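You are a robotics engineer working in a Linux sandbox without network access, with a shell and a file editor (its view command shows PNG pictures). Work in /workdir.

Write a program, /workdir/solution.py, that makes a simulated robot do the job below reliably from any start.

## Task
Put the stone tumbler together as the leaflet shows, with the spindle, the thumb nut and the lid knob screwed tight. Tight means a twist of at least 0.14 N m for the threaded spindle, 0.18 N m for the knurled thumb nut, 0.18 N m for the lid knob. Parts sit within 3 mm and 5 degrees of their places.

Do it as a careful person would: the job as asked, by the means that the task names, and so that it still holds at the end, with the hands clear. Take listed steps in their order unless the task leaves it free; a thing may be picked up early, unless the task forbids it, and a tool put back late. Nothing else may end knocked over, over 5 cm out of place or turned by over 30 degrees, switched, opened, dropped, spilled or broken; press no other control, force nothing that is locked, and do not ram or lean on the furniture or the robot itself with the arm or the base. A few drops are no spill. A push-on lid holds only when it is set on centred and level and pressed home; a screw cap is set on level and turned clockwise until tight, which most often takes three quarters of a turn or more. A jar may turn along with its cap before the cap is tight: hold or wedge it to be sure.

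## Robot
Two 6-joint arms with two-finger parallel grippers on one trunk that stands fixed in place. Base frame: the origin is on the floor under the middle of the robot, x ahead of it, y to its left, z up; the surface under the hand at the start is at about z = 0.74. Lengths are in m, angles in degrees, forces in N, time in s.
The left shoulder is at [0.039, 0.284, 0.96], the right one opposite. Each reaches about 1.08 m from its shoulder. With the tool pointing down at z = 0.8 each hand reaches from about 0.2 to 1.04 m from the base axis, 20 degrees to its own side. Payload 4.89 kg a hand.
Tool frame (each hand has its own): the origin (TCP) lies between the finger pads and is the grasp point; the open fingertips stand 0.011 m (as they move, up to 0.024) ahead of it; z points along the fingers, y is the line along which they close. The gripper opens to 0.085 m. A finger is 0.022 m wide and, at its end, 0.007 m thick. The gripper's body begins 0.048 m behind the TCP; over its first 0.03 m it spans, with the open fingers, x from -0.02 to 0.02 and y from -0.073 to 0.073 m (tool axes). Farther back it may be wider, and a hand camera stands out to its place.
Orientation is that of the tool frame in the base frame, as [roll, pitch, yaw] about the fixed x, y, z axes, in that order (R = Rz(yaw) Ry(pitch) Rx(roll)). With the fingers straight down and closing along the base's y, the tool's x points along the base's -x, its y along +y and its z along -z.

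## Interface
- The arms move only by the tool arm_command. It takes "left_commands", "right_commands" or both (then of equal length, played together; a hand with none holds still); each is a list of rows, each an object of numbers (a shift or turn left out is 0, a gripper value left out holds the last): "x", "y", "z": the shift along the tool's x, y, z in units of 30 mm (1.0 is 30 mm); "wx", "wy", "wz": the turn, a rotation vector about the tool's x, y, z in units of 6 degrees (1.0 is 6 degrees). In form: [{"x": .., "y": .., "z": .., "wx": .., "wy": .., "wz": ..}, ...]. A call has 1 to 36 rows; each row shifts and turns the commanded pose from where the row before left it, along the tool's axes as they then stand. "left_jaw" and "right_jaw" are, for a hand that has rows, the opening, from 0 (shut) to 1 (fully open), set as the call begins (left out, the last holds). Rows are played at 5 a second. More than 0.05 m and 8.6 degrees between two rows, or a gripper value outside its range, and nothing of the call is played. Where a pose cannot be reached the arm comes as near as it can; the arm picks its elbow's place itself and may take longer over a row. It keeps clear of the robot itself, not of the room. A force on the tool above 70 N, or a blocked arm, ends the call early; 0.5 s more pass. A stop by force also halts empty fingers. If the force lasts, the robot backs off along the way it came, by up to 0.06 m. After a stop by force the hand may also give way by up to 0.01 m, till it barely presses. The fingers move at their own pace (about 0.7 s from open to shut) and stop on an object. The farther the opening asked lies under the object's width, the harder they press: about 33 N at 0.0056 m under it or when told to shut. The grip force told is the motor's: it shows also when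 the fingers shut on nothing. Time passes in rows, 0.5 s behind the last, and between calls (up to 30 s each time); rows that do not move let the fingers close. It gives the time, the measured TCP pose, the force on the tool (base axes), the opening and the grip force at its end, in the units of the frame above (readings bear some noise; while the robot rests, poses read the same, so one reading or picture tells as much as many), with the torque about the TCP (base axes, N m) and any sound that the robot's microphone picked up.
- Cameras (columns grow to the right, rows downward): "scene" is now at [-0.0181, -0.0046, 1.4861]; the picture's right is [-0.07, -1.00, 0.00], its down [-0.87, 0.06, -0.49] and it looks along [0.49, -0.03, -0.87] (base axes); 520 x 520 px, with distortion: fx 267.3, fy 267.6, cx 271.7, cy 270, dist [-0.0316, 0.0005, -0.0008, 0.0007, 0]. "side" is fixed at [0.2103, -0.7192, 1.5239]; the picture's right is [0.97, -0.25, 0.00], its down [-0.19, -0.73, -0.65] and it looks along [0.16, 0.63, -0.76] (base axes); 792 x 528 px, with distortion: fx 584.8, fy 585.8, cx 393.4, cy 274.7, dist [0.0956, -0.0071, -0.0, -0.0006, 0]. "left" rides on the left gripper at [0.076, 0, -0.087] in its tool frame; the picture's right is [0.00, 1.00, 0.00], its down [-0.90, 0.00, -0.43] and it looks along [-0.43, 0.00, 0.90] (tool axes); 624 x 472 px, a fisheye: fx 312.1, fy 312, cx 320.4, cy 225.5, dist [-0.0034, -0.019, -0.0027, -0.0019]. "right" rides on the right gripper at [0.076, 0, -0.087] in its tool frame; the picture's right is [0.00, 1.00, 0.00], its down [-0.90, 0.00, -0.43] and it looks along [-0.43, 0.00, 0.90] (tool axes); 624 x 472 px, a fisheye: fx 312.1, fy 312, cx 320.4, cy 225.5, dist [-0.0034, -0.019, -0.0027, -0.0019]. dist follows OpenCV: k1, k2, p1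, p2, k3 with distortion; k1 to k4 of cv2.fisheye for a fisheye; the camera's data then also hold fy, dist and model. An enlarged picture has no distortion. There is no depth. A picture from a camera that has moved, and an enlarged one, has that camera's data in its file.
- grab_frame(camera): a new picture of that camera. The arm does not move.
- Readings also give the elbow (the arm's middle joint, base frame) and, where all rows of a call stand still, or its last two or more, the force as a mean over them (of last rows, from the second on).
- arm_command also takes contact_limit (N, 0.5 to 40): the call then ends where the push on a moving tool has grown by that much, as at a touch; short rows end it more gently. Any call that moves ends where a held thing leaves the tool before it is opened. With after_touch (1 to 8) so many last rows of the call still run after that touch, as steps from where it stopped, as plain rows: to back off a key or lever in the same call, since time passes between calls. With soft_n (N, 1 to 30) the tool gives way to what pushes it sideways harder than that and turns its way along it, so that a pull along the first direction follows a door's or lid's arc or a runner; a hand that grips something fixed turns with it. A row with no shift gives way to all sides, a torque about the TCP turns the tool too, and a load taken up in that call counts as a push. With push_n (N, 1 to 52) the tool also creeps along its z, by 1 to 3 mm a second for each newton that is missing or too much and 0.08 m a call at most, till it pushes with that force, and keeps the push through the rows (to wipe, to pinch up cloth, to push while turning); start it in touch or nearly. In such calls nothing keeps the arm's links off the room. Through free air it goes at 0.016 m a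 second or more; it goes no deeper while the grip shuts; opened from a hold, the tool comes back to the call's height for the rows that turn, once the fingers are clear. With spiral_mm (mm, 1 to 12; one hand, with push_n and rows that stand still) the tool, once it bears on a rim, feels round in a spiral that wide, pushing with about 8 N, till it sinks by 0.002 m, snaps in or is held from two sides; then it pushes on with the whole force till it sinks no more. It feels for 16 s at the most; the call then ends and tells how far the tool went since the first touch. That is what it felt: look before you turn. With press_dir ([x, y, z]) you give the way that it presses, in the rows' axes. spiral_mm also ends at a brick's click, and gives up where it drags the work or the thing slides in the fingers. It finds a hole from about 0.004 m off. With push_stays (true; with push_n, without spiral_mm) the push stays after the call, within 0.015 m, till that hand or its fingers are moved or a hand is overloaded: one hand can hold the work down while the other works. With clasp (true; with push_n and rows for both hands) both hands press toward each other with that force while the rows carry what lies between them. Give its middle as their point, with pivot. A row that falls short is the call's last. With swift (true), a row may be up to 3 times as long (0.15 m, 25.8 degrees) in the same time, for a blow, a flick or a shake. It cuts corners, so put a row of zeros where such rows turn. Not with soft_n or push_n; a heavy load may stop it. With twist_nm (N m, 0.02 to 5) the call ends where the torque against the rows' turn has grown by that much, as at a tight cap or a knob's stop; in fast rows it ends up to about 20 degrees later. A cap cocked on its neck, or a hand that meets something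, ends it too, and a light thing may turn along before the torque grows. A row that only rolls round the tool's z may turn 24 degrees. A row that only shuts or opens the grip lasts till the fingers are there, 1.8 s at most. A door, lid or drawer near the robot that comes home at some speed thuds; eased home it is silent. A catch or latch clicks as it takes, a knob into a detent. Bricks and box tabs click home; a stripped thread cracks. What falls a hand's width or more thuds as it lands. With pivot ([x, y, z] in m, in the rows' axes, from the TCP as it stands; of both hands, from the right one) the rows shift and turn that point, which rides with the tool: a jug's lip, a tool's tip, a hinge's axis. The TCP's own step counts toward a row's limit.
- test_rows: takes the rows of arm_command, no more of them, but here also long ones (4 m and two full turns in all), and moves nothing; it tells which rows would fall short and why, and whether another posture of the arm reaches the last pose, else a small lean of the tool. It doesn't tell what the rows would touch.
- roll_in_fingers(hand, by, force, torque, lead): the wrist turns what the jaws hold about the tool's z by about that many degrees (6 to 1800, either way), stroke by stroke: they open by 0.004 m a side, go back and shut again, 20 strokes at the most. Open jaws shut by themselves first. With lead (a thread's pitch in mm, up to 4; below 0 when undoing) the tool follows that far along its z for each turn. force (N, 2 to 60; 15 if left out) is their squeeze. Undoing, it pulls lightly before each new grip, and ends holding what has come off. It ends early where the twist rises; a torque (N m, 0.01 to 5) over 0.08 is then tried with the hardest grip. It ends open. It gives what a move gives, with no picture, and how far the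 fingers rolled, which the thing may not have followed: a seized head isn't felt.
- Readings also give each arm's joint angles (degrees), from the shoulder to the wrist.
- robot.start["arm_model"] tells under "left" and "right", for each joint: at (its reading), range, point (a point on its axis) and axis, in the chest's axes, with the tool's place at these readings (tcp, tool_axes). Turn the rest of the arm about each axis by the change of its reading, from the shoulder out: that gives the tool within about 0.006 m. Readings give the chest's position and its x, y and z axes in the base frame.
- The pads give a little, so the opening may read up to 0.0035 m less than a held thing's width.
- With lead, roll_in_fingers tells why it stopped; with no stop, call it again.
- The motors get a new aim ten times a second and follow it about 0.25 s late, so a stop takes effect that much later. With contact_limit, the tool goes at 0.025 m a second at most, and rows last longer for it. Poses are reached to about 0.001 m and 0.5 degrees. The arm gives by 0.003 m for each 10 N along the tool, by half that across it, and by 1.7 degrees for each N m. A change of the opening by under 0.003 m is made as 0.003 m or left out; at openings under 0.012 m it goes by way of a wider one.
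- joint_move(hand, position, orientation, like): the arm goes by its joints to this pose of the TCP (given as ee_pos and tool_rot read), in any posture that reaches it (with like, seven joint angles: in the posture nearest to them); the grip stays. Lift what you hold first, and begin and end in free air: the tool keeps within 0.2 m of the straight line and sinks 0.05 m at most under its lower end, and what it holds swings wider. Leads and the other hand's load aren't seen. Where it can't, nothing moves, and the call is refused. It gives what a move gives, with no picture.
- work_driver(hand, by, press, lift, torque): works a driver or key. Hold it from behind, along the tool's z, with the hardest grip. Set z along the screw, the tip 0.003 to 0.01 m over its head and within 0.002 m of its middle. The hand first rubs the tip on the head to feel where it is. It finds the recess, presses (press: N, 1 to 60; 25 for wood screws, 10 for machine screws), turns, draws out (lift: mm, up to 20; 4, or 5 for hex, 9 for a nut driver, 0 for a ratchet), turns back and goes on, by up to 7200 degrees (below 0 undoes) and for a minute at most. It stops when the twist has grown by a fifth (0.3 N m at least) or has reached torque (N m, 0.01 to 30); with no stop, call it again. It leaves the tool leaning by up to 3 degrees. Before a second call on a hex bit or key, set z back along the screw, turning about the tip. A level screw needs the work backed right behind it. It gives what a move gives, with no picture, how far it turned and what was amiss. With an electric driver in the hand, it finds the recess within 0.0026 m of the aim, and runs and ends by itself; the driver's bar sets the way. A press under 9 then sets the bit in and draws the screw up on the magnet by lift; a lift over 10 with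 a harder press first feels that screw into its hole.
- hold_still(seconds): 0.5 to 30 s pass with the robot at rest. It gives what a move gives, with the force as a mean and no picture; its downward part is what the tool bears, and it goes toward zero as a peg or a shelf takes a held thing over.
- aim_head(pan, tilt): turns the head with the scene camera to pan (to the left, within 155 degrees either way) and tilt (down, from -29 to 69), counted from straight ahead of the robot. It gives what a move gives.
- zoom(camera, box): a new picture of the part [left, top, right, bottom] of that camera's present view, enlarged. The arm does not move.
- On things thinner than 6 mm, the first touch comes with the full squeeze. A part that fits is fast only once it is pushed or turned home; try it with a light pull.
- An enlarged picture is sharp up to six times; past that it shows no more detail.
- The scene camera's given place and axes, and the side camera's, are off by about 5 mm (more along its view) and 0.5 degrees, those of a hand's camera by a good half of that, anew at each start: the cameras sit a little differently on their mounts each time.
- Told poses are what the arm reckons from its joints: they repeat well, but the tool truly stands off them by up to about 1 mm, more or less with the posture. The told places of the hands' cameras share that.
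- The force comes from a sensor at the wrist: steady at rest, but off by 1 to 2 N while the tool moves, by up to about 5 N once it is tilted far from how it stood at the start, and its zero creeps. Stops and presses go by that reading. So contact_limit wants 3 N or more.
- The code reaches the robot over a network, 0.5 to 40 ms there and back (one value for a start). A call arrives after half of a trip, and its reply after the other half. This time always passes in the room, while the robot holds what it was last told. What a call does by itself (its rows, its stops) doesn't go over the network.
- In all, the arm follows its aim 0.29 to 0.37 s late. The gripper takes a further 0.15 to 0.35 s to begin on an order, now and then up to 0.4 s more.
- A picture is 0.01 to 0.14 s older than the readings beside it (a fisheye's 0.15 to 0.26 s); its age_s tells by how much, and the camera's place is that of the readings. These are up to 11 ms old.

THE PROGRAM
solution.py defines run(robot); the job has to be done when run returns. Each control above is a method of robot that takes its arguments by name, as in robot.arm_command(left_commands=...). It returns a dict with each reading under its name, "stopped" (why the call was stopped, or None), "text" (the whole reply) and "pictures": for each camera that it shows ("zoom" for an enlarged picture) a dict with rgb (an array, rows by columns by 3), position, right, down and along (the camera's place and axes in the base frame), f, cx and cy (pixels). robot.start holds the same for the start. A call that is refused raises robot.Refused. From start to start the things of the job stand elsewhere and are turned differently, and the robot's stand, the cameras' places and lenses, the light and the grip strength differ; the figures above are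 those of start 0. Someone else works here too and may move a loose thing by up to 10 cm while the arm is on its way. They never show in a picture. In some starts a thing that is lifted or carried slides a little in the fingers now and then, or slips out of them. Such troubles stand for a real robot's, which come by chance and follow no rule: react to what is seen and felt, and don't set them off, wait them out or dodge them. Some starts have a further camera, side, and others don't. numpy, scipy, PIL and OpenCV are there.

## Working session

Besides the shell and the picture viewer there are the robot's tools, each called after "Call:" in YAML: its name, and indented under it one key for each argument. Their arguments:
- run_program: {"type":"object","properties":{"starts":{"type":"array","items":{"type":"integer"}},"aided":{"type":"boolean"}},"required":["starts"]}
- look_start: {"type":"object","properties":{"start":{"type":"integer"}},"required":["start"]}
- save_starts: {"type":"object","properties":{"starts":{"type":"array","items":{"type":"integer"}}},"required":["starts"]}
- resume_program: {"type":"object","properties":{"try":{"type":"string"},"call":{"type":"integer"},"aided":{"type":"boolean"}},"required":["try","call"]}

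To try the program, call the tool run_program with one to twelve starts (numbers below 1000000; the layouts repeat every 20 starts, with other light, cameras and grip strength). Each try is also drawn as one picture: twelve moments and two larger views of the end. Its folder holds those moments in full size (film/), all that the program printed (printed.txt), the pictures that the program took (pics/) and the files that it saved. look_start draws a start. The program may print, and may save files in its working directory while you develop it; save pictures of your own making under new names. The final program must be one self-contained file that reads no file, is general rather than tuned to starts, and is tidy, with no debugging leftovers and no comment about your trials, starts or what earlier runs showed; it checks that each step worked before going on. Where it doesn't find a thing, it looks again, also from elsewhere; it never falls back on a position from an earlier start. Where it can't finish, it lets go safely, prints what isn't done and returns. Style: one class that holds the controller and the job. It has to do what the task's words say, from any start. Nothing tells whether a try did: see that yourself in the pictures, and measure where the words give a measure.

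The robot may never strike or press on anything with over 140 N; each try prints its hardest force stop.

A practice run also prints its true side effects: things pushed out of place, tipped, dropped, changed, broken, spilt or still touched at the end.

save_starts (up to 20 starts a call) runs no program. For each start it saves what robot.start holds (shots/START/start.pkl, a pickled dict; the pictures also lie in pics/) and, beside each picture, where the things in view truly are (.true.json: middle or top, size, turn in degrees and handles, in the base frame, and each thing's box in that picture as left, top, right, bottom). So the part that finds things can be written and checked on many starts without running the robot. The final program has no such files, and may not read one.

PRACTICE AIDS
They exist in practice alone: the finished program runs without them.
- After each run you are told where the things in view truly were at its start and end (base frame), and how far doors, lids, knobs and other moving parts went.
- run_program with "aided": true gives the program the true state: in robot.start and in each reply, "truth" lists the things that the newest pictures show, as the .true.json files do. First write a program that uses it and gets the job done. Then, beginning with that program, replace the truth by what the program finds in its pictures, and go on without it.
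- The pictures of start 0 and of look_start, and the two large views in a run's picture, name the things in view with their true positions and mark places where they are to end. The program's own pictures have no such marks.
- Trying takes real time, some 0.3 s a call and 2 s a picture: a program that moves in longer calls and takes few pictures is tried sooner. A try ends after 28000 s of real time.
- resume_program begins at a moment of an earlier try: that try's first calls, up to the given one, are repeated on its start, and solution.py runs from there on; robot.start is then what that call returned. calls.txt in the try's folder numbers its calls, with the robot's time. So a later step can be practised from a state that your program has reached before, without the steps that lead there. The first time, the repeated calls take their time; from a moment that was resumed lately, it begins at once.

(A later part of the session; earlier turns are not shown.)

View /workdir/runs/002_start0/pics/001_zoom.png

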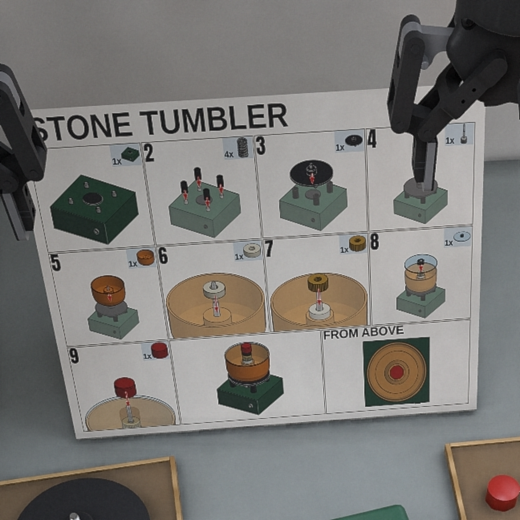

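View /workdir/runs/002_start0/pics/004_zoom.png

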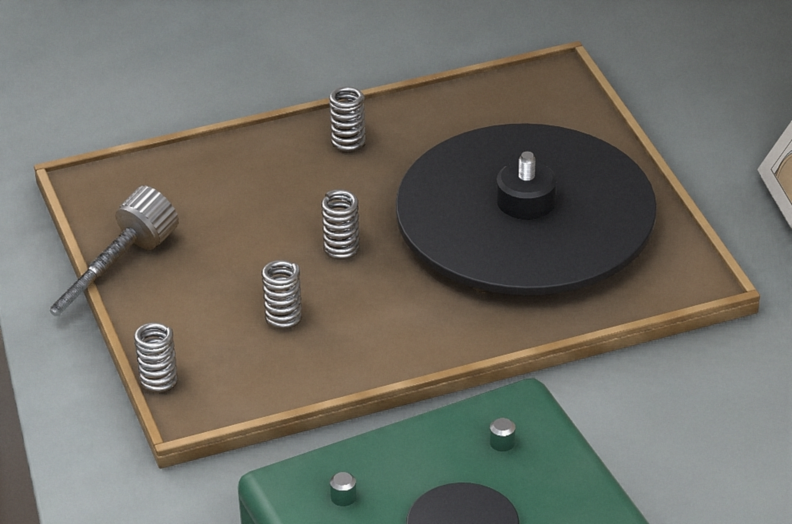

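View /workdir/runs/002_start0/pics/005_zoom.png

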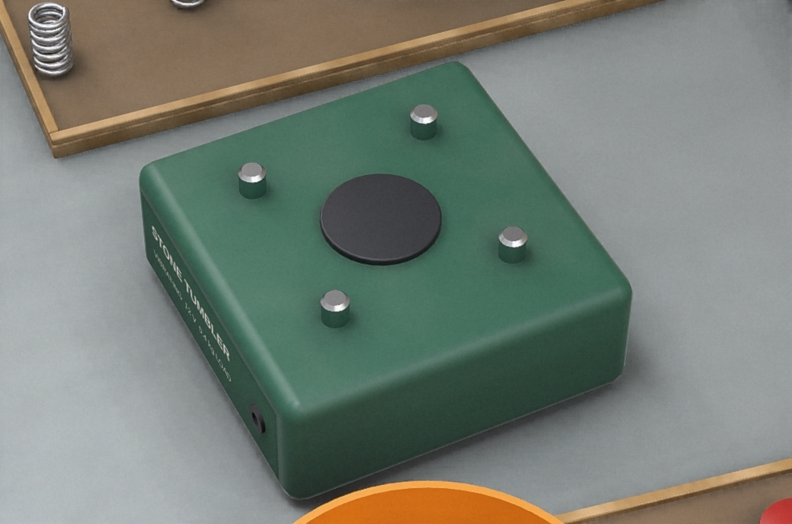

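View /workdir/runs/002_start0/pics/006_zoom.png

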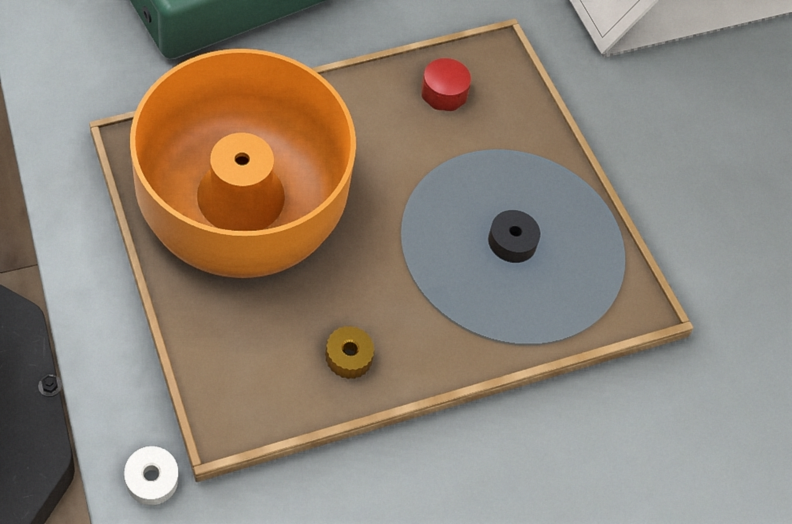

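```bash
cd /workdir; cat > /tmp/a.py <<'EOF'
import json,glob,pickle,numpy as np,cv2
for s in range(20):
    d=pickle.load(open(f'shots/{s}/start.pkl','rb'))
    T={}
    for f in glob.glob(f'shots/{s}/pics/*.true.json'):
        for t in json.load(open(f))['things']:
            T[(t['name'],tuple(t['centre']))]=t
    print('==',s,list(d['pictures']),d['left_ee_pos'],d['right_ee_pos'],d['chest position'],d['head pan, tilt'], d['pictures']['scene']['position'], d['pictures']['scene']['rgb'].shape,d['pictures']['scene']['f'],d['pictures']['left']['rgb'].shape,d['pictures']['left']['f'],d['pictures']['left'].get('model'))
    for k,t in sorted(T.items()):
        print('   ',t['name'],t['centre'],t['size'],t['yaw'],t['tilt'],t['foot_top_z'])
EOF
python3 /tmp/a.py > /tmp/a.txt; head -85 /tmp/a.txt; grep == /tmp/a.txt
```

```text
== 0 ['scene', 'right', 'left', 'side'] [0.5174, 0.2146, 1.0875] [0.5398, -0.1505, 1.0925] [-0.0001, 0.0, 0.9599] [-3.9, 60.3] [-0.0181 -0.0046  1.4861] (520, 520, 3) 267.3 (472, 624, 3) 312.1 fisheye
    bowl board [0.431, -0.286, 0.746] [0.25, 0.31, 0.012] -88.0 0 [0.74, 0.752]
    coil spring [0.288, 0.137, 0.765] [0.019, 0.019, 0.032] 10.0 0 [0.749, 0.781]
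    coil spring [0.355, 0.167, 0.765] [0.019, 0.019, 0.032] 19.0 0 [0.749, 0.781]
    coil spring [0.395, 0.211, 0.765] [0.019, 0.019, 0.032] 131.0 0 [0.749, 0.781]
    coil spring [0.418, 0.295, 0.765] [0.019, 0.019, 0.032] -31.0 0 [0.749, 0.781]
    deck board [0.42, 0.219, 0.746] [0.23, 0.31, 0.012] -84.0 0 [0.74, 0.752]
    knurled thumb nut [0.387, -0.37, 0.755] [0.028, 0.028, 0.012] 92.0 0 [0.749, 0.761]
    lid knob [0.51, -0.202, 0.759] [0.032, 0.032, 0.021] 70.0 0 [0.749, 0.77]
    thick washer [0.258, -0.408, 0.744] [0.03, 0.03, 0.009] -31.0 0 [0.74, 0.749]
    threaded spindle [0.278, 0.223, 0.758] [0.027, 0.027, 0.082] -141.0 100 [0.737, 0.778]
    tumbler base [0.392, -0.04, 0.775] [0.15, 0.15, 0.071] -79.0 0 [0.74, 0.811]
    tumbler bowl [0.354, -0.249, 0.783] [0.136, 0.136, 0.069] 92.0 0 [0.749, 0.818]
    tumbler deck [0.49, 0.207, 0.771] [0.132, 0.132, 0.044] -84.0 0 [0.749, 0.793]
    tumbler leaflet [0.722, 0.017, 0.873] [0.42, 0.193, 0.265] -89.0 0 [0.74, 1.005]
    tumbler lid [0.509, -0.323, 0.757] [0.138, 0.138, 0.016] 92.0 0 [0.749, 0.765]
== 1 ['scene', 'right', 'left', 'side'] [0.5219, 0.321, 1.0753] [0.548, -0.1173, 1.0798] [0.0001, -0.0, 0.96] [-10.7, 51.3] [-0.0093 -0.0145  1.4976] (520, 520, 3) 239.0 (472, 624, 3) 312.1 fisheye
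    bowl board [0.433, -0.218, 0.746] [0.25, 0.31, 0.012] -92.0 0 [0.74, 0.752]
    coil spring [0.288, 0.087, 0.749] [0.019, 0.019, 0.032] -1.0 90 [0.736, 0.761]
    coil spring [0.318, 0.158, 0.765] [0.019, 0.019, 0.032] -55.0 0 [0.749, 0.781]
    coil spring [0.318, 0.279, 0.765] [0.019, 0.019, 0.032] 87.0 0 [0.749, 0.781]
    coil spring [0.347, 0.224, 0.765] [0.019, 0.019, 0.032] 16.0 0 [0.749, 0.781]
    deck board [0.424, 0.248, 0.746] [0.23, 0.31, 0.012] -86.0 0 [0.74, 0.752]
    knurled thumb nut [0.257, -0.354, 0.746] [0.028, 0.028, 0.012] 97.0 0 [0.74, 0.752]
    lid knob [0.509, -0.131, 0.759] [0.032, 0.032, 0.021] -163.0 0 [0.749, 0.77]
    thick washer [0.318, -0.296, 0.753] [0.03, 0.03, 0.009] 88.0 0 [0.749, 0.758]
    threaded spindle [0.388, 0.253, 0.758] [0.027, 0.027, 0.082] 167.0 99 [0.733, 0.783]
    tumbler base [0.402, 0.019, 0.775] [0.15, 0.15, 0.071] -92.0 0 [0.74, 0.811]
    tumbler bowl [0.358, -0.176, 0.783] [0.136, 0.136, 0.069] 88.0 0 [0.749, 0.818]
    tumbler deck [0.493, 0.232, 0.771] [0.132, 0.132, 0.044] -86.0 0 [0.749, 0.793]
    tumbler leaflet [0.719, 0.059, 0.873] [0.42, 0.193, 0.265] -89.0 0 [0.74, 1.005]
    tumbler lid [0.508, -0.261, 0.757] [0.138, 0.138, 0.016] 88.0 0 [0.749, 0.765]
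== 2 ['scene', 'right', 'left', 'side'] [0.5376, 0.3119, 1.089] [0.5975, -0.2392, 1.0875] [0.0001, -0.0001, 0.96] [-9.6, 64.9] [-0.0246 -0.0104  1.4809] (520, 520, 3) 240.0 (472, 624, 3) 312.1 fisheye
    bowl board [0.483, -0.286, 0.746] [0.25, 0.31, 0.012] -89.0 0 [0.74, 0.752]
    coil spring [0.296, 0.173, 0.749] [0.019, 0.019, 0.032] 102.0 90 [0.736, 0.761]
    coil spring [0.309, 0.069, 0.756] [0.019, 0.019, 0.032] 162.0 0 [0.74, 0.772]
    coil spring [0.431, 0.234, 0.765] [0.019, 0.019, 0.032] -9.0 0 [0.749, 0.781]
    coil spring [0.513, 0.275, 0.765] [0.019, 0.019, 0.032] -18.0 0 [0.749, 0.781]
    deck board [0.485, 0.184, 0.746] [0.23, 0.31, 0.012] -91.0 0 [0.74, 0.752]
    knurled thumb nut [0.459, -0.365, 0.755] [0.028, 0.028, 0.012] 163.0 0 [0.749, 0.761]
    lid knob [0.552, -0.198, 0.759] [0.032, 0.032, 0.021] -30.0 0 [0.749, 0.77]
    thick washer [0.396, -0.351, 0.753] [0.03, 0.03, 0.009] -5.0 0 [0.749, 0.758]
    threaded spindle [0.385, 0.288, 0.758] [0.027, 0.027, 0.082] 56.0 100 [0.737, 0.778]
    tumbler base [0.53, -0.039, 0.775] [0.15, 0.15, 0.071] 8.0 0 [0.74, 0.811]
    tumbler bowl [0.407, -0.247, 0.783] [0.136, 0.136, 0.069] 91.0 0 [0.749, 0.818]
    tumbler deck [0.552, 0.163, 0.771] [0.132, 0.132, 0.044] -91.0 0 [0.749, 0.793]
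    tumbler leaflet [0.763, -0.038, 0.873] [0.42, 0.193, 0.265] -89.0 0 [0.74, 1.005]
    tumbler lid [0.56, -0.325, 0.757] [0.138, 0.138, 0.016] 91.0 0 [0.749, 0.765]
== 3 ['scene', 'right', 'left', 'side'] [0.5213, 0.2051, 1.0892] [0.6882, -0.2893, 1.007] [0.0, 0.0, 0.9601] [-4.3, 50.8] [-0.0077 -0.0059  1.4984] (520, 520, 3) 279.2 (472, 624, 3) 312.1 fisheye
    bowl board [0.638, -0.273, 0.746] [0.25, 0.31, 0.012] -89.0 0 [0.74, 0.752]
    coil spring [0.499, 0.266, 0.765] [0.019, 0.019, 0.032] 21.0 0 [0.749, 0.781]
    coil spring [0.543, 0.302, 0.756] [0.019, 0.019, 0.032] -58.0 0 [0.74, 0.772]
    coil spring [0.564, 0.115, 0.765] [0.019, 0.019, 0.032] 39.0 0 [0.749, 0.781]
    coil spring [0.576, 0.197, 0.765] [0.019, 0.019, 0.032] 86.0 0 [0.749, 0.781]
    deck board [0.612, 0.176, 0.746] [0.23, 0.31, 0.012] -91.0 0 [0.74, 0.752]
    knurled thumb nut [0.604, -0.354, 0.755] [0.028, 0.028, 0.012] -45.0 0 [0.749, 0.761]
    lid knob [0.702, -0.191, 0.759] [0.032, 0.032, 0.021] -140.0 0 [0.749, 0.77]
    thick washer [0.544, -0.375, 0.753] [0.03, 0.03, 0.009] 46.0 0 [0.749, 0.758]
    threaded spindle [0.483, 0.207, 0.758] [0.027, 0.027, 0.082] 149.0 99 [0.735, 0.781]
    tumbler base [0.564, -0.041, 0.775] [0.15, 0.15, 0.071] -94.0 0 [0.74, 0.811]
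    tumbler bowl [0.561, -0.235, 0.783] [0.136, 0.136, 0.069] 91.0 0 [0.749, 0.818]
    tumbler deck [0.694, 0.231, 0.771] [0.132, 0.132, 0.044] -10.0 0 [0.749, 0.793]
    tumbler leaflet [0.914, -0.007, 0.873] [0.42, 0.193, 0.265] -88.0 0 [0.74, 1.005]
    tumbler lid [0.715, -0.312, 0.757] [0.138, 0.138, 0.016] 91.0 0 [0.749, 0.765]
== 4 ['scene', 'right', 'left', 'side'] [0.5532, 0.4262, 1.0887] [0.554, -0.0852, 1.0365] [-0.0, 0.0001, 0.96] [-1.5, 55.2] [-0.0121 -0.0019  1.4924] (520, 520, 3) 234.7 (472, 624, 3) 312.1 fisheye
    bowl board [0.525, -0.22, 0.746] [0.25, 0.31, 0.012] -90.0 0 [0.74, 0.752]
    coil spring [0.445, 0.368, 0.756] [0.019, 0.019, 0.032] -132.0 0 [0.74, 0.772]
    coil spring [0.461, 0.29, 0.765] [0.019, 0.019, 0.032] -95.0 0 [0.749, 0.781]
    coil spring [0.489, 0.165, 0.765] [0.019, 0.019, 0.032] 21.0 0 [0.749, 0.781]
    coil spring [0.524, 0.335, 0.765] [0.019, 0.019, 0.032] 170.0 0 [0.749, 0.781]
    deck board [0.536, 0.238, 0.746] [0.23, 0.31, 0.012] -90.0 0 [0.74, 0.752]
    knurled thumb nut [0.409, -0.364, 0.746] [0.028, 0.028, 0.012] 2.0 0 [0.74, 0.752]
    lid knob [0.658, -0.159, 0.759] [0.032, 0.032, 0.021] 6.0 0 [0.749, 0.77]
    thick washer [0.49, -0.319, 0.753] [0.03, 0.03, 0.009] 89.0 0 [0.749, 0.758]
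    threaded spindle [0.371, 0.288, 0.754] [0.027, 0.027, 0.082] -130.0 88 [0.735, 0.774]
    tumbler base [0.612, 0.011, 0.775] [0.15, 0.15, 0.071] -85.0 0 [0.74, 0.811]
    tumbler bowl [0.449, -0.18, 0.783] [0.136, 0.136, 0.069] 90.0 0 [0.749, 0.818]
    tumbler deck [0.628, 0.219, 0.771] [0.132, 0.132, 0.044] -93.0 0 [0.749, 0.793]
    tumbler leaflet [0.826, 0.003, 0.873] [0.42, 0.193, 0.265] -89.0 0 [0.74, 1.005]
    tumbler lid [0.601, -0.26, 0.757] [0.138, 0.138, 0.016] 90.0 0 [0.749, 0.765]
== 5 ['scene', 'right', 'left', 'side'] [0.5327, 0.1743, 1.0958] [0.6897, -0.4117, 1.0122] [-0.0001, -0.0001, 0.9601] [-12.4, 59.6] [-0.0187 -0.0148  1.487 ] (520, 520, 3) 283.5 (472, 624, 3) 312.1 fisheye
    bowl board [0.421, -0.325, 0.746] [0.25, 0.31, 0.012] -92.0 0 [0.74, 0.752]
    coil spring [0.258, 0.087, 0.756] [0.019, 0.019, 0.032] -143.0 0 [0.74, 0.772]
    coil spring [0.341, 0.21, 0.765] [0.019, 0.019, 0.032] -135.0 0 [0.749, 0.781]
    coil spring [0.376, 0.046, 0.765] [0.019, 0.019, 0.032] 58.0 0 [0.749, 0.781]
== 0 ['scene', 'right', 'left', 'side'] [0.5174, 0.2146, 1.0875] [0.5398, -0.1505, 1.0925] [-0.0001, 0.0, 0.9599] [-3.9, 60.3] [-0.0181 -0.0046  1.4861] (520, 520, 3) 267.3 (472, 624, 3) 312.1 fisheye
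== 1 ['scene', 'right', 'left', 'side'] [0.5219, 0.321, 1.0753] [0.548, -0.1173, 1.0798] [0.0001, -0.0, 0.96] [-10.7, 51.3] [-0.0093 -0.0145  1.4976] (520, 520, 3) 239.0 (472, 624, 3) 312.1 fisheye
== 2 ['scene', 'right', 'left', 'side'] [0.5376, 0.3119, 1.089] [0.5975, -0.2392, 1.0875] [0.0001, -0.0001, 0.96] [-9.6, 64.9] [-0.0246 -0.0104  1.4809] (520, 520, 3) 240.0 (472, 624, 3) 312.1 fisheye
== 3 ['scene', 'right', 'left', 'side'] [0.5213, 0.2051, 1.0892] [0.6882, -0.2893, 1.007] [0.0, 0.0, 0.9601] [-4.3, 50.8] [-0.0077 -0.0059  1.4984] (520, 520, 3) 279.2 (472, 624, 3) 312.1 fisheye
== 4 ['scene', 'right', 'left', 'side'] [0.5532, 0.4262, 1.0887] [0.554, -0.0852, 1.0365] [-0.0, 0.0001, 0.96] [-1.5, 55.2] [-0.0121 -0.0019  1.4924] (520, 520, 3) 234.7 (472, 624, 3) 312.1 fisheye
== 5 ['scene', 'right', 'left', 'side'] [0.5327, 0.1743, 1.0958] [0.6897, -0.4117, 1.0122] [-0.0001, -0.0001, 0.9601] [-12.4, 59.6] [-0.0187 -0.0148  1.487 ] (520, 520, 3) 283.5 (472, 624, 3) 312.1 fisheye
== 6 ['scene', 'right', 'left', 'side'] [0.6222, 0.4045, 1.0639] [0.553, -0.0916, 1.0992] [-0.0, -0.0, 0.96] [-1.0, 63.4] [-2.1800e-02 -1.2000e-03  1.4826e+00] (520, 520, 3) 253.3 (472, 624, 3) 312.1 fisheye
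== 7 ['scene', 'right', 'left', 'side'] [0.6201, 0.1666, 1.0258] [0.5366, -0.3225, 1.0881] [0.0, 0.0002, 0.96] [-9.9, 60.5] [-0.0192 -0.0116  1.4859] (520, 520, 3) 275.7 (472, 624, 3) 312.1 fisheye
== 8 ['scene', 'right', 'left', 'side'] [0.5207, 0.2069, 1.109] [0.6069, -0.3265, 1.0901] [0.0001, 0.0001, 0.96] [-10.3, 48.0] [-0.0061 -0.0146  1.5022] (520, 520, 3) 233.8 (472, 624, 3) 312.1 fisheye
== 9 ['scene', 'right', 'left', 'side'] [0.6967, 0.3144, 1.0086] [0.6692, -0.2157, 1.0061] [-0.0001, 0.0, 0.9601] [-3.3, 53.6] [-0.0105 -0.0043  1.4945] (520, 520, 3) 276.6 (472, 624, 3) 312.1 fisheye
== 10 ['scene', 'right', 'left', 'side'] [0.5358, 0.3715, 1.0099] [0.6158, -0.1763, 1.0135] [-0.0, 0.0, 0.96] [5.6, 65.0] [-0.0242  0.0061  1.4808] (520, 520, 3) 241.4 (472, 624, 3) 312.1 fisheye
== 11 ['scene', 'right', 'left', 'side'] [0.6269, 0.2601, 1.0706] [0.5359, -0.1648, 1.0467] [-0.0, -0.0001, 0.9599] [-8.2, 55.0] [-0.0126 -0.0105  1.4926] (520, 520, 3) 235.5 (472, 624, 3) 312.1 fisheye
== 12 ['scene', 'right', 'left', 'side'] [0.5786, 0.152, 1.0932] [0.6647, -0.4268, 1.0189] [-0.0001, 0.0001, 0.96] [-4.0, 64.1] [-0.0229 -0.0044  1.4817] (520, 520, 3) 262.7 (472, 624, 3) 312.1 fisheye
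== 13 ['scene', 'right', 'left', 'side'] [0.5466, 0.3067, 1.0426] [0.5894, -0.2162, 1.0989] [-0.0001, 0.0001, 0.9601] [-4.4, 57.4] [-0.0148 -0.0054  1.4896] (520, 520, 3) 282.5 (472, 624, 3) 312.1 fisheye
== 14 ['scene', 'right', 'left', 'side'] [0.6083, 0.481, 1.031] [0.5604, -0.0053, 1.0049] [0.0001, -0.0, 0.96] [10.3, 59.7] [-0.0182  0.0123  1.4869] (520, 520, 3) 287.5 (472, 624, 3) 312.1 fisheye
== 15 ['scene', 'right', 'left', 'side'] [0.6432, 0.2588, 1.064] [0.6881, -0.198, 1.0154] [0.0001, -0.0001, 0.9599] [-4.6, 53.6] [-0.0106 -0.0061  1.4946] (520, 520, 3) 231.7 (472, 624, 3) 312.1 fisheye
== 16 ['scene', 'right', 'left', 'side'] [0.5451, 0.1305, 1.1103] [0.6274, -0.3128, 1.0468] [-0.0, -0.0, 0.9599] [-6.2, 59.1] [-0.0169 -0.0075  1.4875] (520, 520, 3) 229.4 (472, 624, 3) 312.1 fisheye
== 17 ['scene', 'right', 'left', 'side'] [0.6369, 0.2986, 1.0138] [0.54, -0.1501, 1.0782] [0.0001, -0.0001, 0.96] [-7.6, 60.6] [-0.0189 -0.009   1.4858] (520, 520, 3) 229.7 (472, 624, 3) 312.1 fisheye
== 18 ['scene', 'right', 'left', 'side'] [0.5601, 0.306, 1.0409] [0.5327, -0.1741, 1.0972] [-0.0002, 0.0001, 0.96] [1.4, 60.0] [-0.0177  0.0017  1.4864] (520, 520, 3) 289.6 (472, 624, 3) 312.1 fisheye
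== 19 ['scene', 'right', 'left', 'side'] [0.5219, 0.356, 1.0584] [0.5522, -0.0966, 1.0654] [0.0, 0.0002, 0.9599] [7.2, 52.0] [-0.0094  0.0096  1.4967] (520, 520, 3) 243.7 (472, 624, 3) 312.1 fisheye
```

```bash
cd /workdir; mkdir -p my; cat > /tmp/b.py <<'EOF'
import pickle,numpy as np,cv2
ims=[]
for s in range(20):
    d=pickle.load(open(f'shots/{s}/start.pkl','rb'))
    im=d['pictures']['scene']['rgb']
    h,w=im.shape[:2]
    c=im[int(h*.18):int(h*.72),int(w*.14):int(w*.86)]
    c=cv2.resize(c,(500,375),interpolation=cv2.INTER_CUBIC)[:,:,::-1].copy()
    cv2.putText(c,str(s),(5,25),0,0.9,(0,255,255),2)
    ims.append(c)
cv2.imwrite('my/all_a.png',np.vstack([np.hstack(ims[i*3:i*3+3]) for i in range(3)]))
ims.append(ims[0]*0)
cv2.imwrite('my/all_b.png',np.vstack([np.hstack(ims[9+i*3:9+i*3+3]) for i in range(4)]))
EOF
python3 /tmp/b.py
```

```text
(no output)
```

View /workdir/my/all_a.png

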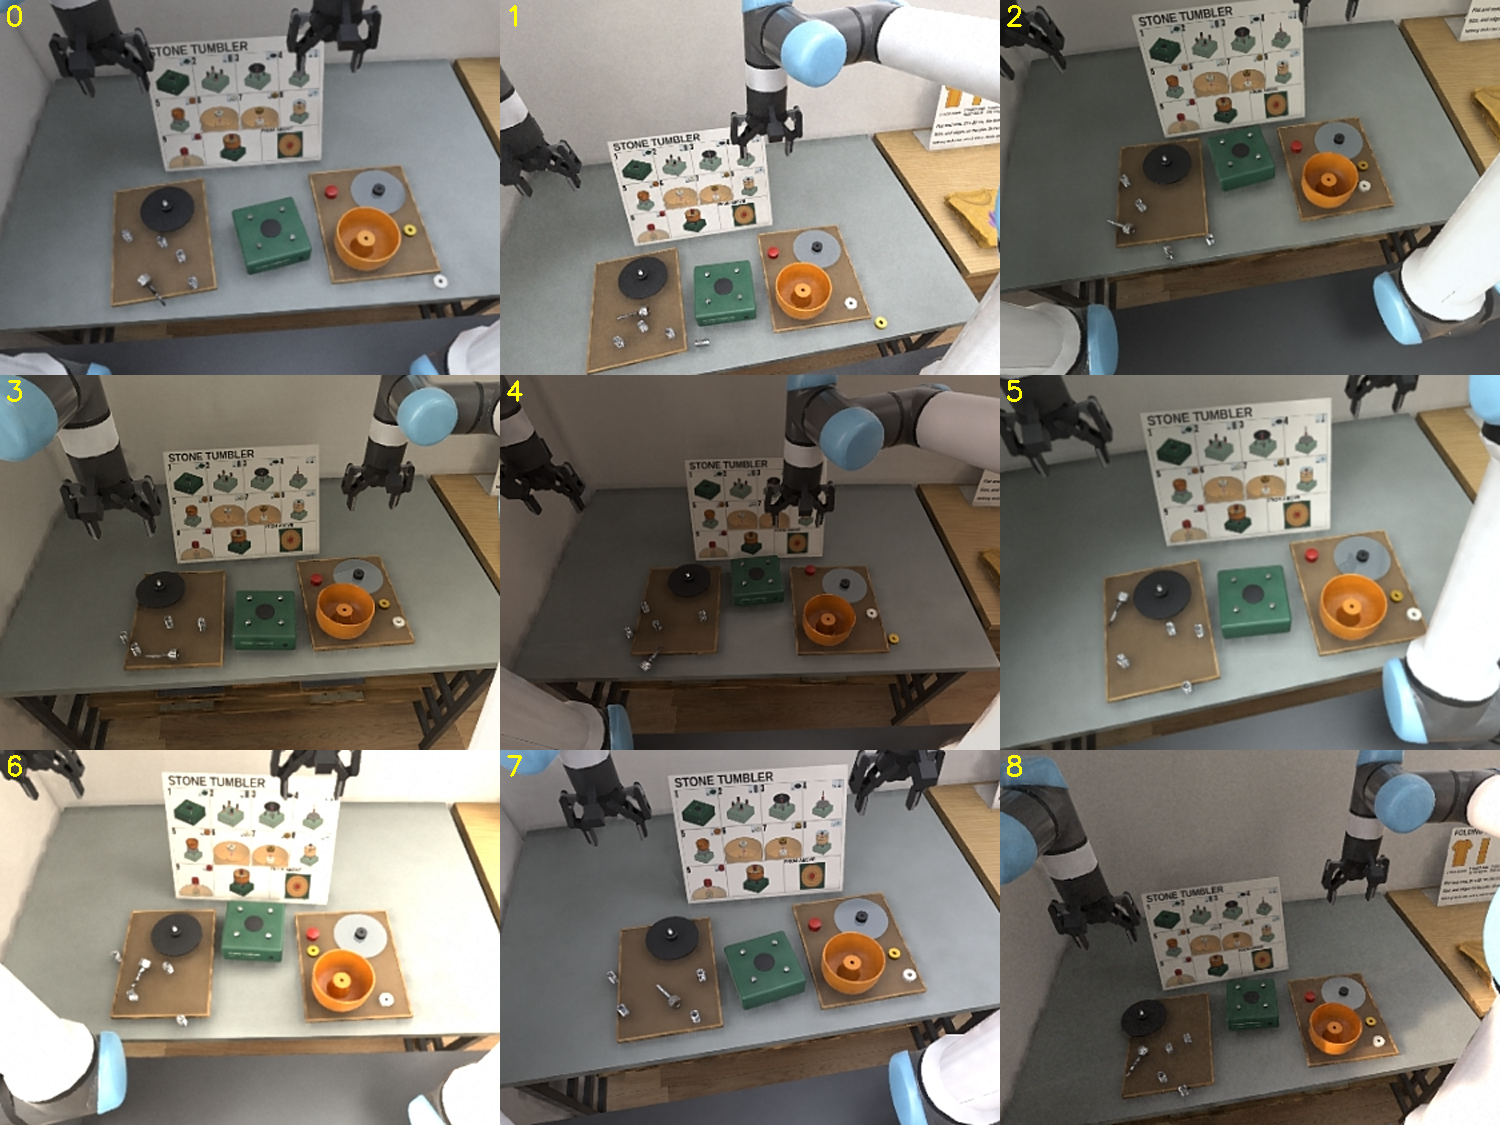

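View /workdir/my/all_b.png

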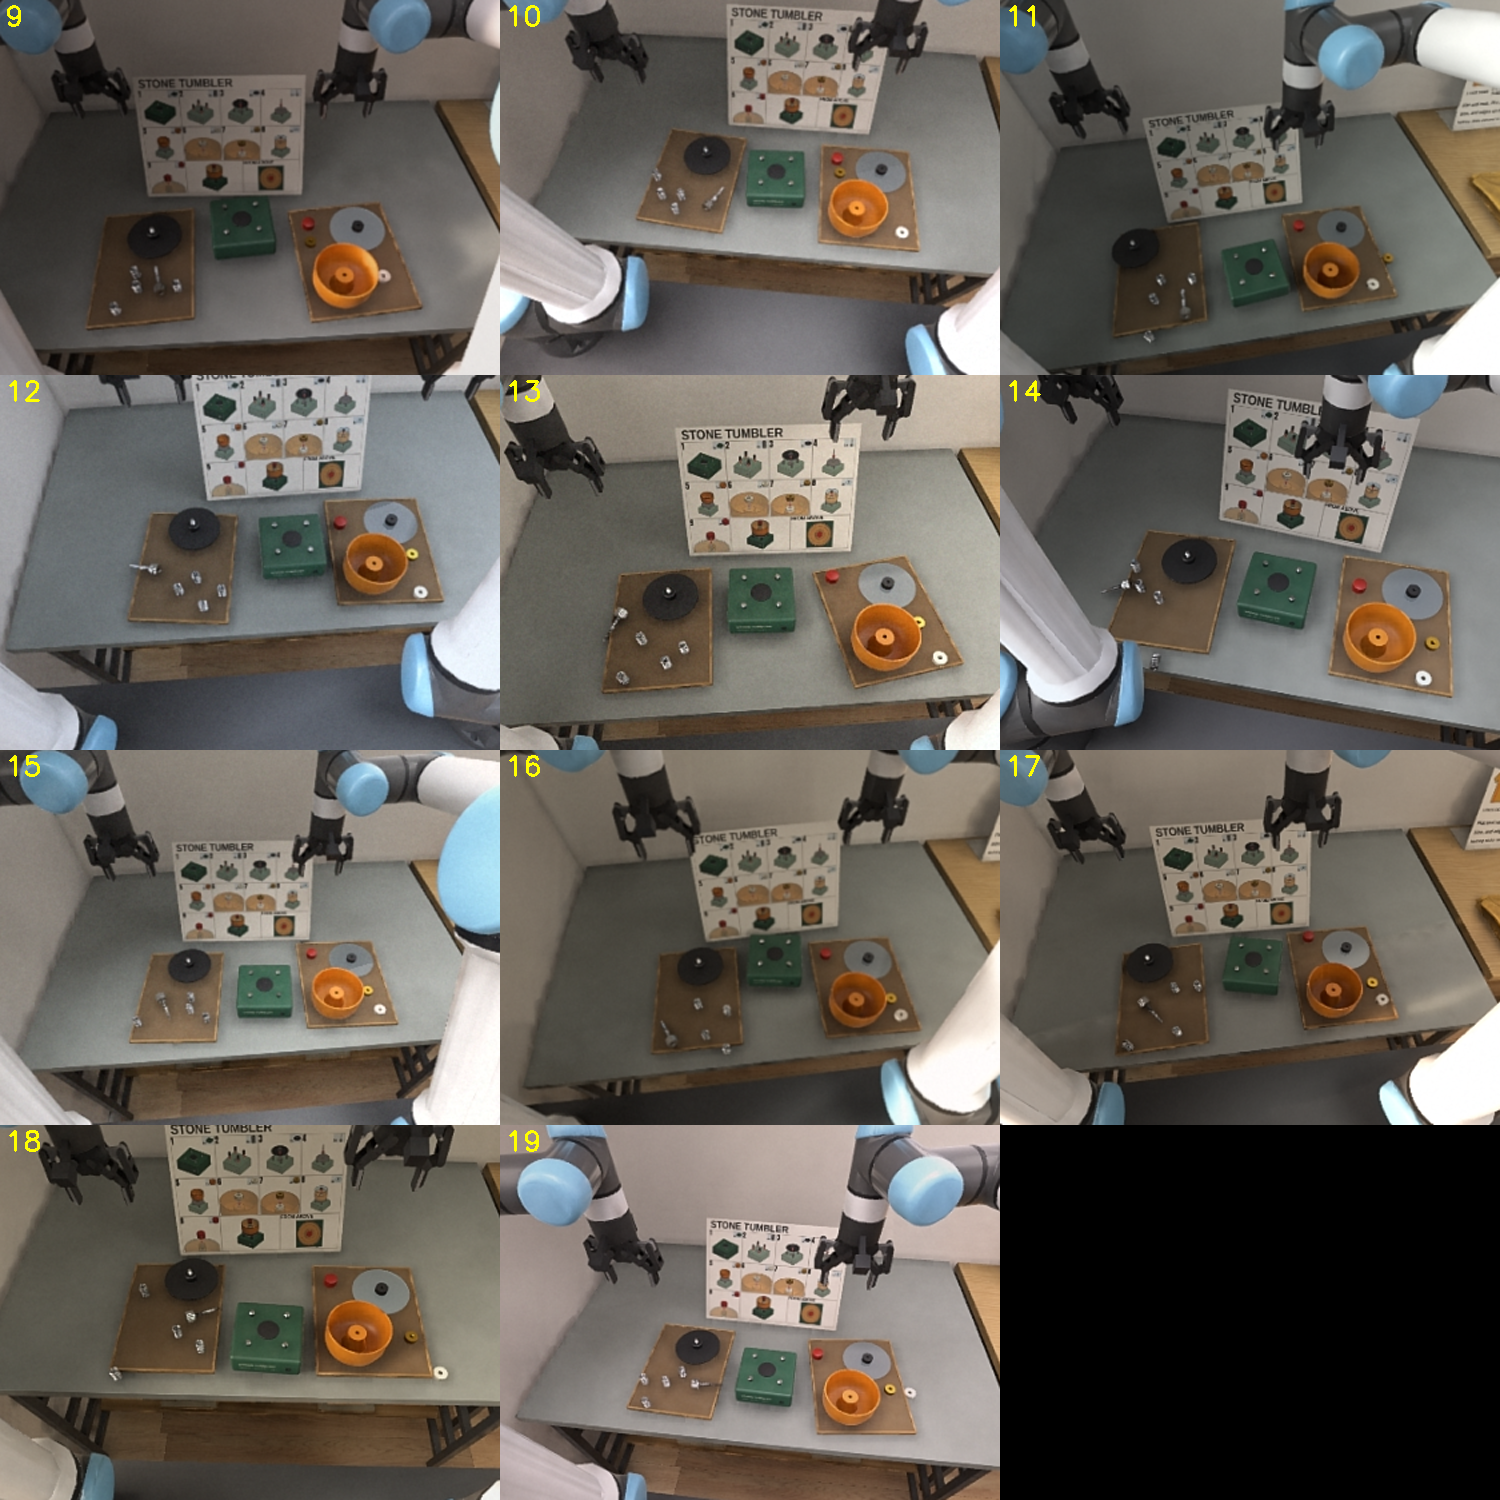

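```bash
cd /workdir; for n in "coil spring" ; do grep -E "==|$n" /tmp/a.txt | awk '/==/{s=$2;next}{print s,$0}' | grep -v " 0 \[0.749" | sed 's/\[0.019, 0.019, 0.032\]//'; done; for n in spindle "tumbler base" leaflet "tumbler deck" "thumb nut" washer knob "tumbler bowl" "tumbler lid"; do echo $n; grep -E "==|$n" /tmp/a.txt | awk '/==/{s=$2;next}{print s,$0}' | sed -E 's/[a-z ]+\[/ [/; s/\] \[[^]]*\]/]/' | paste - - ; done
```

```text
1     coil spring [0.288, 0.087, 0.749]  -1.0 90 [0.736, 0.761]
2     coil spring [0.296, 0.173, 0.749]  102.0 90 [0.736, 0.761]
2     coil spring [0.309, 0.069, 0.756]  162.0 0 [0.74, 0.772]
3     coil spring [0.543, 0.302, 0.756]  -58.0 0 [0.74, 0.772]
4     coil spring [0.445, 0.368, 0.756]  -132.0 0 [0.74, 0.772]
5     coil spring [0.258, 0.087, 0.756]  -143.0 0 [0.74, 0.772]
6     coil spring [0.257, 0.185, 0.756]  130.0 0 [0.74, 0.772]
6     coil spring [0.433, 0.367, 0.756]  157.0 0 [0.74, 0.772]
7     coil spring [0.482, 0.266, 0.756]  113.0 0 [0.74, 0.772]
8     coil spring [0.356, 0.132, 0.756]  -107.0 0 [0.74, 0.772]
11     coil spring [0.26, 0.232, 0.756]  35.0 0 [0.74, 0.772]
14     coil spring [0.234, 0.297, 0.749]  -87.0 90 [0.736, 0.761]
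16     coil spring [0.258, 0.066, 0.756]  -156.0 0 [0.74, 0.772]
18     coil spring [0.357, 0.335, 0.756]  -2.0 0 [0.74, 0.772]
spindle
0 [0.278, 0.223, 0.758] -141.0 100 [0.737, 0.778]	1 [0.388, 0.253, 0.758] 167.0 99 [0.733, 0.783]
2 [0.385, 0.288, 0.758] 56.0 100 [0.737, 0.778]	3 [0.483, 0.207, 0.758] 149.0 99 [0.735, 0.781]
4 [0.371, 0.288, 0.754] -130.0 88 [0.735, 0.774]	5 [0.471, 0.222, 0.758] 85.0 99 [0.735, 0.782]
6 [0.375, 0.301, 0.758] 75.0 99 [0.733, 0.784]	7 [0.413, 0.142, 0.758] 94.0 99 [0.735, 0.781]
8 [0.457, 0.257, 0.758] 65.0 99 [0.733, 0.784]	9 [0.416, 0.216, 0.758] -29.0 99 [0.736, 0.78]
10 [0.41, 0.181, 0.758] -101.0 99 [0.733, 0.783]	11 [0.333, 0.15, 0.758] -61.0 99 [0.734, 0.782]
12 [0.453, 0.262, 0.758] 71.0 100 [0.738, 0.778]	13 [0.43, 0.311, 0.758] 107.0 100 [0.736, 0.78]
14 [0.391, 0.443, 0.754] 134.0 107 [0.728, 0.781]	15 [0.472, 0.243, 0.758] 122.0 99 [0.733, 0.783]
16 [0.318, 0.216, 0.758] -18.0 99 [0.736, 0.78]	17 [0.35, 0.241, 0.758] -142.0 99 [0.738, 0.778]
18 [0.52, 0.164, 0.759] -63.0 97 [0.741, 0.778]	19 [0.466, 0.224, 0.759] -83.0 97 [0.74, 0.778]
tumbler base
0 [0.392, -0.04, 0.775] -79.0 0 [0.74, 0.811]	1 [0.402, 0.019, 0.775] -92.0 0 [0.74, 0.811]
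2 [0.53, -0.039, 0.775] 8.0 0 [0.74, 0.811]	3 [0.564, -0.041, 0.775] -94.0 0 [0.74, 0.811]
4 [0.612, 0.011, 0.775] -85.0 0 [0.74, 0.811]	5 [0.42, -0.082, 0.775] 84.0 0 [0.74, 0.811]
6 [0.492, 0.02, 0.775] -95.0 0 [0.74, 0.811]	7 [0.434, -0.085, 0.775] 99.0 0 [0.74, 0.811]
8 [0.586, -0.074, 0.775] -95.0 0 [0.74, 0.811]	9 [0.548, 0.021, 0.775] 4.0 0 [0.74, 0.811]
10 [0.476, 0.026, 0.775] -87.0 0 [0.74, 0.811]	11 [0.385, -0.038, 0.775] 6.0 0 [0.74, 0.811]
12 [0.48, -0.096, 0.775] -90.0 0 [0.74, 0.811]	13 [0.468, -0.027, 0.775] -92.0 0 [0.74, 0.811]
14 [0.443, 0.073, 0.775] -93.0 0 [0.74, 0.811]	15 [0.495, -0.038, 0.775] -95.0 0 [0.74, 0.811]
16 [0.502, -0.084, 0.775] -98.0 0 [0.74, 0.811]	17 [0.451, -0.036, 0.775] 167.0 0 [0.74, 0.811]
18 [0.447, 0.011, 0.775] -93.0 0 [0.74, 0.811]	19 [0.502, 0.065, 0.775] -92.0 0 [0.74, 0.811]
leaflet
0 [0.722, 0.017, 0.873] -89.0 0 [0.74, 1.005]	1 [0.719, 0.059, 0.873] -89.0 0 [0.74, 1.005]
2 [0.763, -0.038, 0.873] -89.0 0 [0.74, 1.005]	3 [0.914, -0.007, 0.873] -88.0 0 [0.74, 1.005]
4 [0.826, 0.003, 0.873] -89.0 0 [0.74, 1.005]	5 [0.722, -0.121, 0.873] -95.0 0 [0.74, 1.005]
6 [0.709, 0.023, 0.873] -94.0 0 [0.74, 1.005]	7 [0.775, -0.138, 0.873] -94.0 0 [0.74, 1.005]
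9 [0.775, 0.064, 0.873] -92.0 0 [0.74, 1.005]	10 [0.776, -0.025, 0.873] -90.0 0 [0.74, 1.005]
11 [0.713, -0.008, 0.873] -88.0 0 [0.74, 1.005]	12 [0.765, -0.097, 0.873] -89.0 0 [0.74, 1.005]
13 [0.726, -0.064, 0.873] -92.0 0 [0.74, 1.005]	14 [0.726, 0.045, 0.873] -95.0 0 [0.74, 1.005]
15 [0.818, 0.0, 0.873] -94.0 0 [0.74, 1.005]	16 [0.72, -0.091, 0.873] -88.0 0 [0.74, 1.005]
17 [0.693, -0.014, 0.873] -91.0 0 [0.74, 1.005]	18 [0.824, 0.042, 0.873] -87.0 0 [0.74, 1.005]
19 [0.822, 0.076, 0.873] -92.0 0 [0.74, 1.005]	
tumbler deck
0 [0.49, 0.207, 0.771] -84.0 0 [0.749, 0.793]	1 [0.493, 0.232, 0.771] -86.0 0 [0.749, 0.793]
2 [0.552, 0.163, 0.771] -91.0 0 [0.749, 0.793]	3 [0.694, 0.231, 0.771] -10.0 0 [0.749, 0.793]
4 [0.628, 0.219, 0.771] -93.0 0 [0.749, 0.793]	5 [0.491, 0.117, 0.771] -89.0 0 [0.749, 0.793]
6 [0.493, 0.22, 0.771] -90.0 0 [0.749, 0.793]	7 [0.571, 0.122, 0.771] -7.0 0 [0.749, 0.793]
8 [0.601, 0.246, 0.771] 102.0 0 [0.749, 0.793]	9 [0.538, 0.239, 0.771] -86.0 0 [0.749, 0.793]
10 [0.545, 0.224, 0.771] -95.0 0 [0.749, 0.793]	11 [0.521, 0.284, 0.771] 95.0 0 [0.749, 0.793]
12 [0.56, 0.142, 0.771] -100.0 0 [0.749, 0.793]	13 [0.5, 0.186, 0.771] -89.0 0 [0.749, 0.793]
14 [0.493, 0.295, 0.771] -88.0 0 [0.749, 0.793]	15 [0.616, 0.182, 0.771] -170.0 0 [0.749, 0.793]
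16 [0.515, 0.13, 0.771] -157.0 0 [0.749, 0.793]	17 [0.503, 0.254, 0.771] 176.0 0 [0.749, 0.793]
18 [0.621, 0.203, 0.771] 173.0 0 [0.749, 0.793]	19 [0.595, 0.282, 0.771] -92.0 0 [0.749, 0.793]
thumb nut
0 [0.387, -0.37, 0.755] 92.0 0 [0.749, 0.761]	1 [0.257, -0.354, 0.746] 97.0 0 [0.74, 0.752]
2 [0.459, -0.365, 0.755] 163.0 0 [0.749, 0.761]	3 [0.604, -0.354, 0.755] -45.0 0 [0.749, 0.761]
4 [0.409, -0.364, 0.746] 2.0 0 [0.74, 0.752]	5 [0.369, -0.405, 0.755] 88.0 0 [0.749, 0.761]
6 [0.437, -0.127, 0.755] -50.0 0 [0.749, 0.761]	7 [0.433, -0.403, 0.755] 91.0 0 [0.749, 0.761]
8 [0.468, -0.403, 0.755] 88.0 0 [0.749, 0.761]	9 [0.503, -0.144, 0.755] -72.0 0 [0.749, 0.761]
10 [0.522, -0.146, 0.755] -97.0 0 [0.749, 0.761]	11 [0.381, -0.411, 0.746] 46.0 0 [0.74, 0.752]
12 [0.445, -0.39, 0.755] -85.0 0 [0.749, 0.761]	13 [0.39, -0.379, 0.755] -120.0 0 [0.749, 0.761]
14 [0.377, -0.27, 0.755] 89.0 0 [0.749, 0.761]	15 [0.48, -0.335, 0.755] -74.0 0 [0.749, 0.761]
16 [0.349, -0.381, 0.755] -79.0 0 [0.749, 0.761]	17 [0.364, -0.353, 0.755] 90.0 0 [0.749, 0.761]
18 [0.465, -0.31, 0.755] -22.0 0 [0.749, 0.761]	19 [0.503, -0.27, 0.755] 29.0 0 [0.749, 0.761]
washer
0 [0.258, -0.408, 0.744] -31.0 0 [0.74, 0.749]	1 [0.318, -0.296, 0.753] 88.0 0 [0.749, 0.758]
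2 [0.396, -0.351, 0.753] -5.0 0 [0.749, 0.758]	3 [0.544, -0.375, 0.753] 46.0 0 [0.749, 0.758]
4 [0.49, -0.319, 0.753] 89.0 0 [0.749, 0.758]	5 [0.317, -0.425, 0.753] 31.0 0 [0.749, 0.758]
6 [0.301, -0.289, 0.753] 71.0 0 [0.749, 0.758]	7 [0.37, -0.419, 0.753] 91.0 0 [0.749, 0.758]
8 [0.404, -0.401, 0.753] 88.0 0 [0.749, 0.758]	9 [0.398, -0.3, 0.753] 122.0 0 [0.749, 0.758]
10 [0.354, -0.301, 0.753] 90.0 0 [0.749, 0.758]	11 [0.308, -0.339, 0.753] -143.0 0 [0.749, 0.758]
12 [0.34, -0.386, 0.753] 173.0 0 [0.749, 0.758]	13 [0.301, -0.402, 0.753] 44.0 0 [0.749, 0.758]
14 [0.296, -0.25, 0.753] 123.0 0 [0.749, 0.758]	15 [0.416, -0.353, 0.753] 88.0 0 [0.749, 0.758]
16 [0.298, -0.394, 0.753] 88.0 0 [0.749, 0.758]	17 [0.312, -0.366, 0.753] -110.0 0 [0.749, 0.758]
18 [0.38, -0.363, 0.744] -14.0 0 [0.74, 0.749]	19 [0.505, -0.328, 0.744] -113.0 0 [0.74, 0.749]
knob
0 [0.51, -0.202, 0.759] 70.0 0 [0.749, 0.77]	1 [0.509, -0.131, 0.759] -163.0 0 [0.749, 0.77]
2 [0.552, -0.198, 0.759] -30.0 0 [0.749, 0.77]	3 [0.702, -0.191, 0.759] -140.0 0 [0.749, 0.77]
4 [0.658, -0.159, 0.759] 6.0 0 [0.749, 0.77]	5 [0.524, -0.247, 0.759] 88.0 0 [0.749, 0.77]
6 [0.487, -0.13, 0.759] 2.0 0 [0.749, 0.77]	7 [0.552, -0.234, 0.759] 10.0 0 [0.749, 0.77]
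8 [0.59, -0.255, 0.759] 151.0 0 [0.749, 0.77]	9 [0.557, -0.145, 0.759] 94.0 0 [0.749, 0.77]
10 [0.567, -0.138, 0.759] 90.0 0 [0.749, 0.77]	11 [0.524, -0.188, 0.759] 90.0 0 [0.749, 0.77]
12 [0.552, -0.229, 0.759] -176.0 0 [0.749, 0.77]	13 [0.533, -0.205, 0.759] -179.0 0 [0.749, 0.77]
14 [0.495, -0.108, 0.759] 59.0 0 [0.749, 0.77]	15 [0.633, -0.197, 0.759] 88.0 0 [0.749, 0.77]
16 [0.515, -0.237, 0.759] 88.0 0 [0.749, 0.77]	17 [0.541, -0.209, 0.759] 7.0 0 [0.749, 0.77]
18 [0.625, -0.138, 0.759] 90.0 0 [0.749, 0.77]	19 [0.606, -0.073, 0.759] 120.0 0 [0.749, 0.77]
tumbler bowl
0 [0.354, -0.249, 0.783] 92.0 0 [0.749, 0.818]	1 [0.358, -0.176, 0.783] 88.0 0 [0.749, 0.818]
2 [0.407, -0.247, 0.783] 91.0 0 [0.749, 0.818]	3 [0.561, -0.235, 0.783] 91.0 0 [0.749, 0.818]
4 [0.449, -0.18, 0.783] 90.0 0 [0.749, 0.818]	5 [0.347, -0.281, 0.783] 88.0 0 [0.749, 0.818]
6 [0.334, -0.18, 0.783] 92.0 0 [0.749, 0.818]	7 [0.404, -0.281, 0.783] 91.0 0 [0.749, 0.818]
8 [0.444, -0.28, 0.783] 88.0 0 [0.749, 0.818]	9 [0.385, -0.2, 0.783] 94.0 0 [0.749, 0.818]
10 [0.391, -0.179, 0.783] 90.0 0 [0.749, 0.818]	11 [0.348, -0.229, 0.783] 90.0 0 [0.749, 0.818]
12 [0.403, -0.278, 0.783] 88.0 0 [0.749, 0.818]	13 [0.341, -0.28, 0.783] 99.0 0 [0.749, 0.818]
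14 [0.352, -0.147, 0.783] 89.0 0 [0.749, 0.818]	15 [0.456, -0.232, 0.783] 88.0 0 [0.749, 0.818]
16 [0.338, -0.274, 0.783] 88.0 0 [0.749, 0.818]	17 [0.337, -0.23, 0.783] 90.0 0 [0.749, 0.818]
18 [0.449, -0.18, 0.783] 90.0 0 [0.749, 0.818]	19 [0.446, -0.152, 0.783] 96.0 0 [0.749, 0.818]
tumbler lid
0 [0.509, -0.323, 0.757] 92.0 0 [0.749, 0.765]	1 [0.508, -0.261, 0.757] 88.0 0 [0.749, 0.765]
2 [0.56, -0.325, 0.757] 91.0 0 [0.749, 0.765]	3 [0.715, -0.312, 0.757] 91.0 0 [0.749, 0.765]
4 [0.601, -0.26, 0.757] 90.0 0 [0.749, 0.765]	5 [0.495, -0.368, 0.757] 88.0 0 [0.749, 0.765]
6 [0.488, -0.256, 0.757] 92.0 0 [0.749, 0.765]	7 [0.557, -0.359, 0.757] 91.0 0 [0.749, 0.765]
8 [0.593, -0.366, 0.757] 88.0 0 [0.749, 0.765]	9 [0.542, -0.268, 0.757] 94.0 0 [0.749, 0.765]
10 [0.542, -0.26, 0.757] 90.0 0 [0.749, 0.765]	11 [0.499, -0.31, 0.757] 90.0 0 [0.749, 0.765]
12 [0.552, -0.363, 0.757] 88.0 0 [0.749, 0.765]	13 [0.504, -0.336, 0.757] 99.0 0 [0.749, 0.765]
14 [0.502, -0.231, 0.757] 89.0 0 [0.749, 0.765]	15 [0.605, -0.318, 0.757] 88.0 0 [0.749, 0.765]
16 [0.487, -0.359, 0.757] 88.0 0 [0.749, 0.765]	17 [0.488, -0.311, 0.757] 90.0 0 [0.749, 0.765]
18 [0.601, -0.26, 0.757] 90.0 0 [0.749, 0.765]	19 [0.605, -0.217, 0.757] 96.0 0 [0.749, 0.765]
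```

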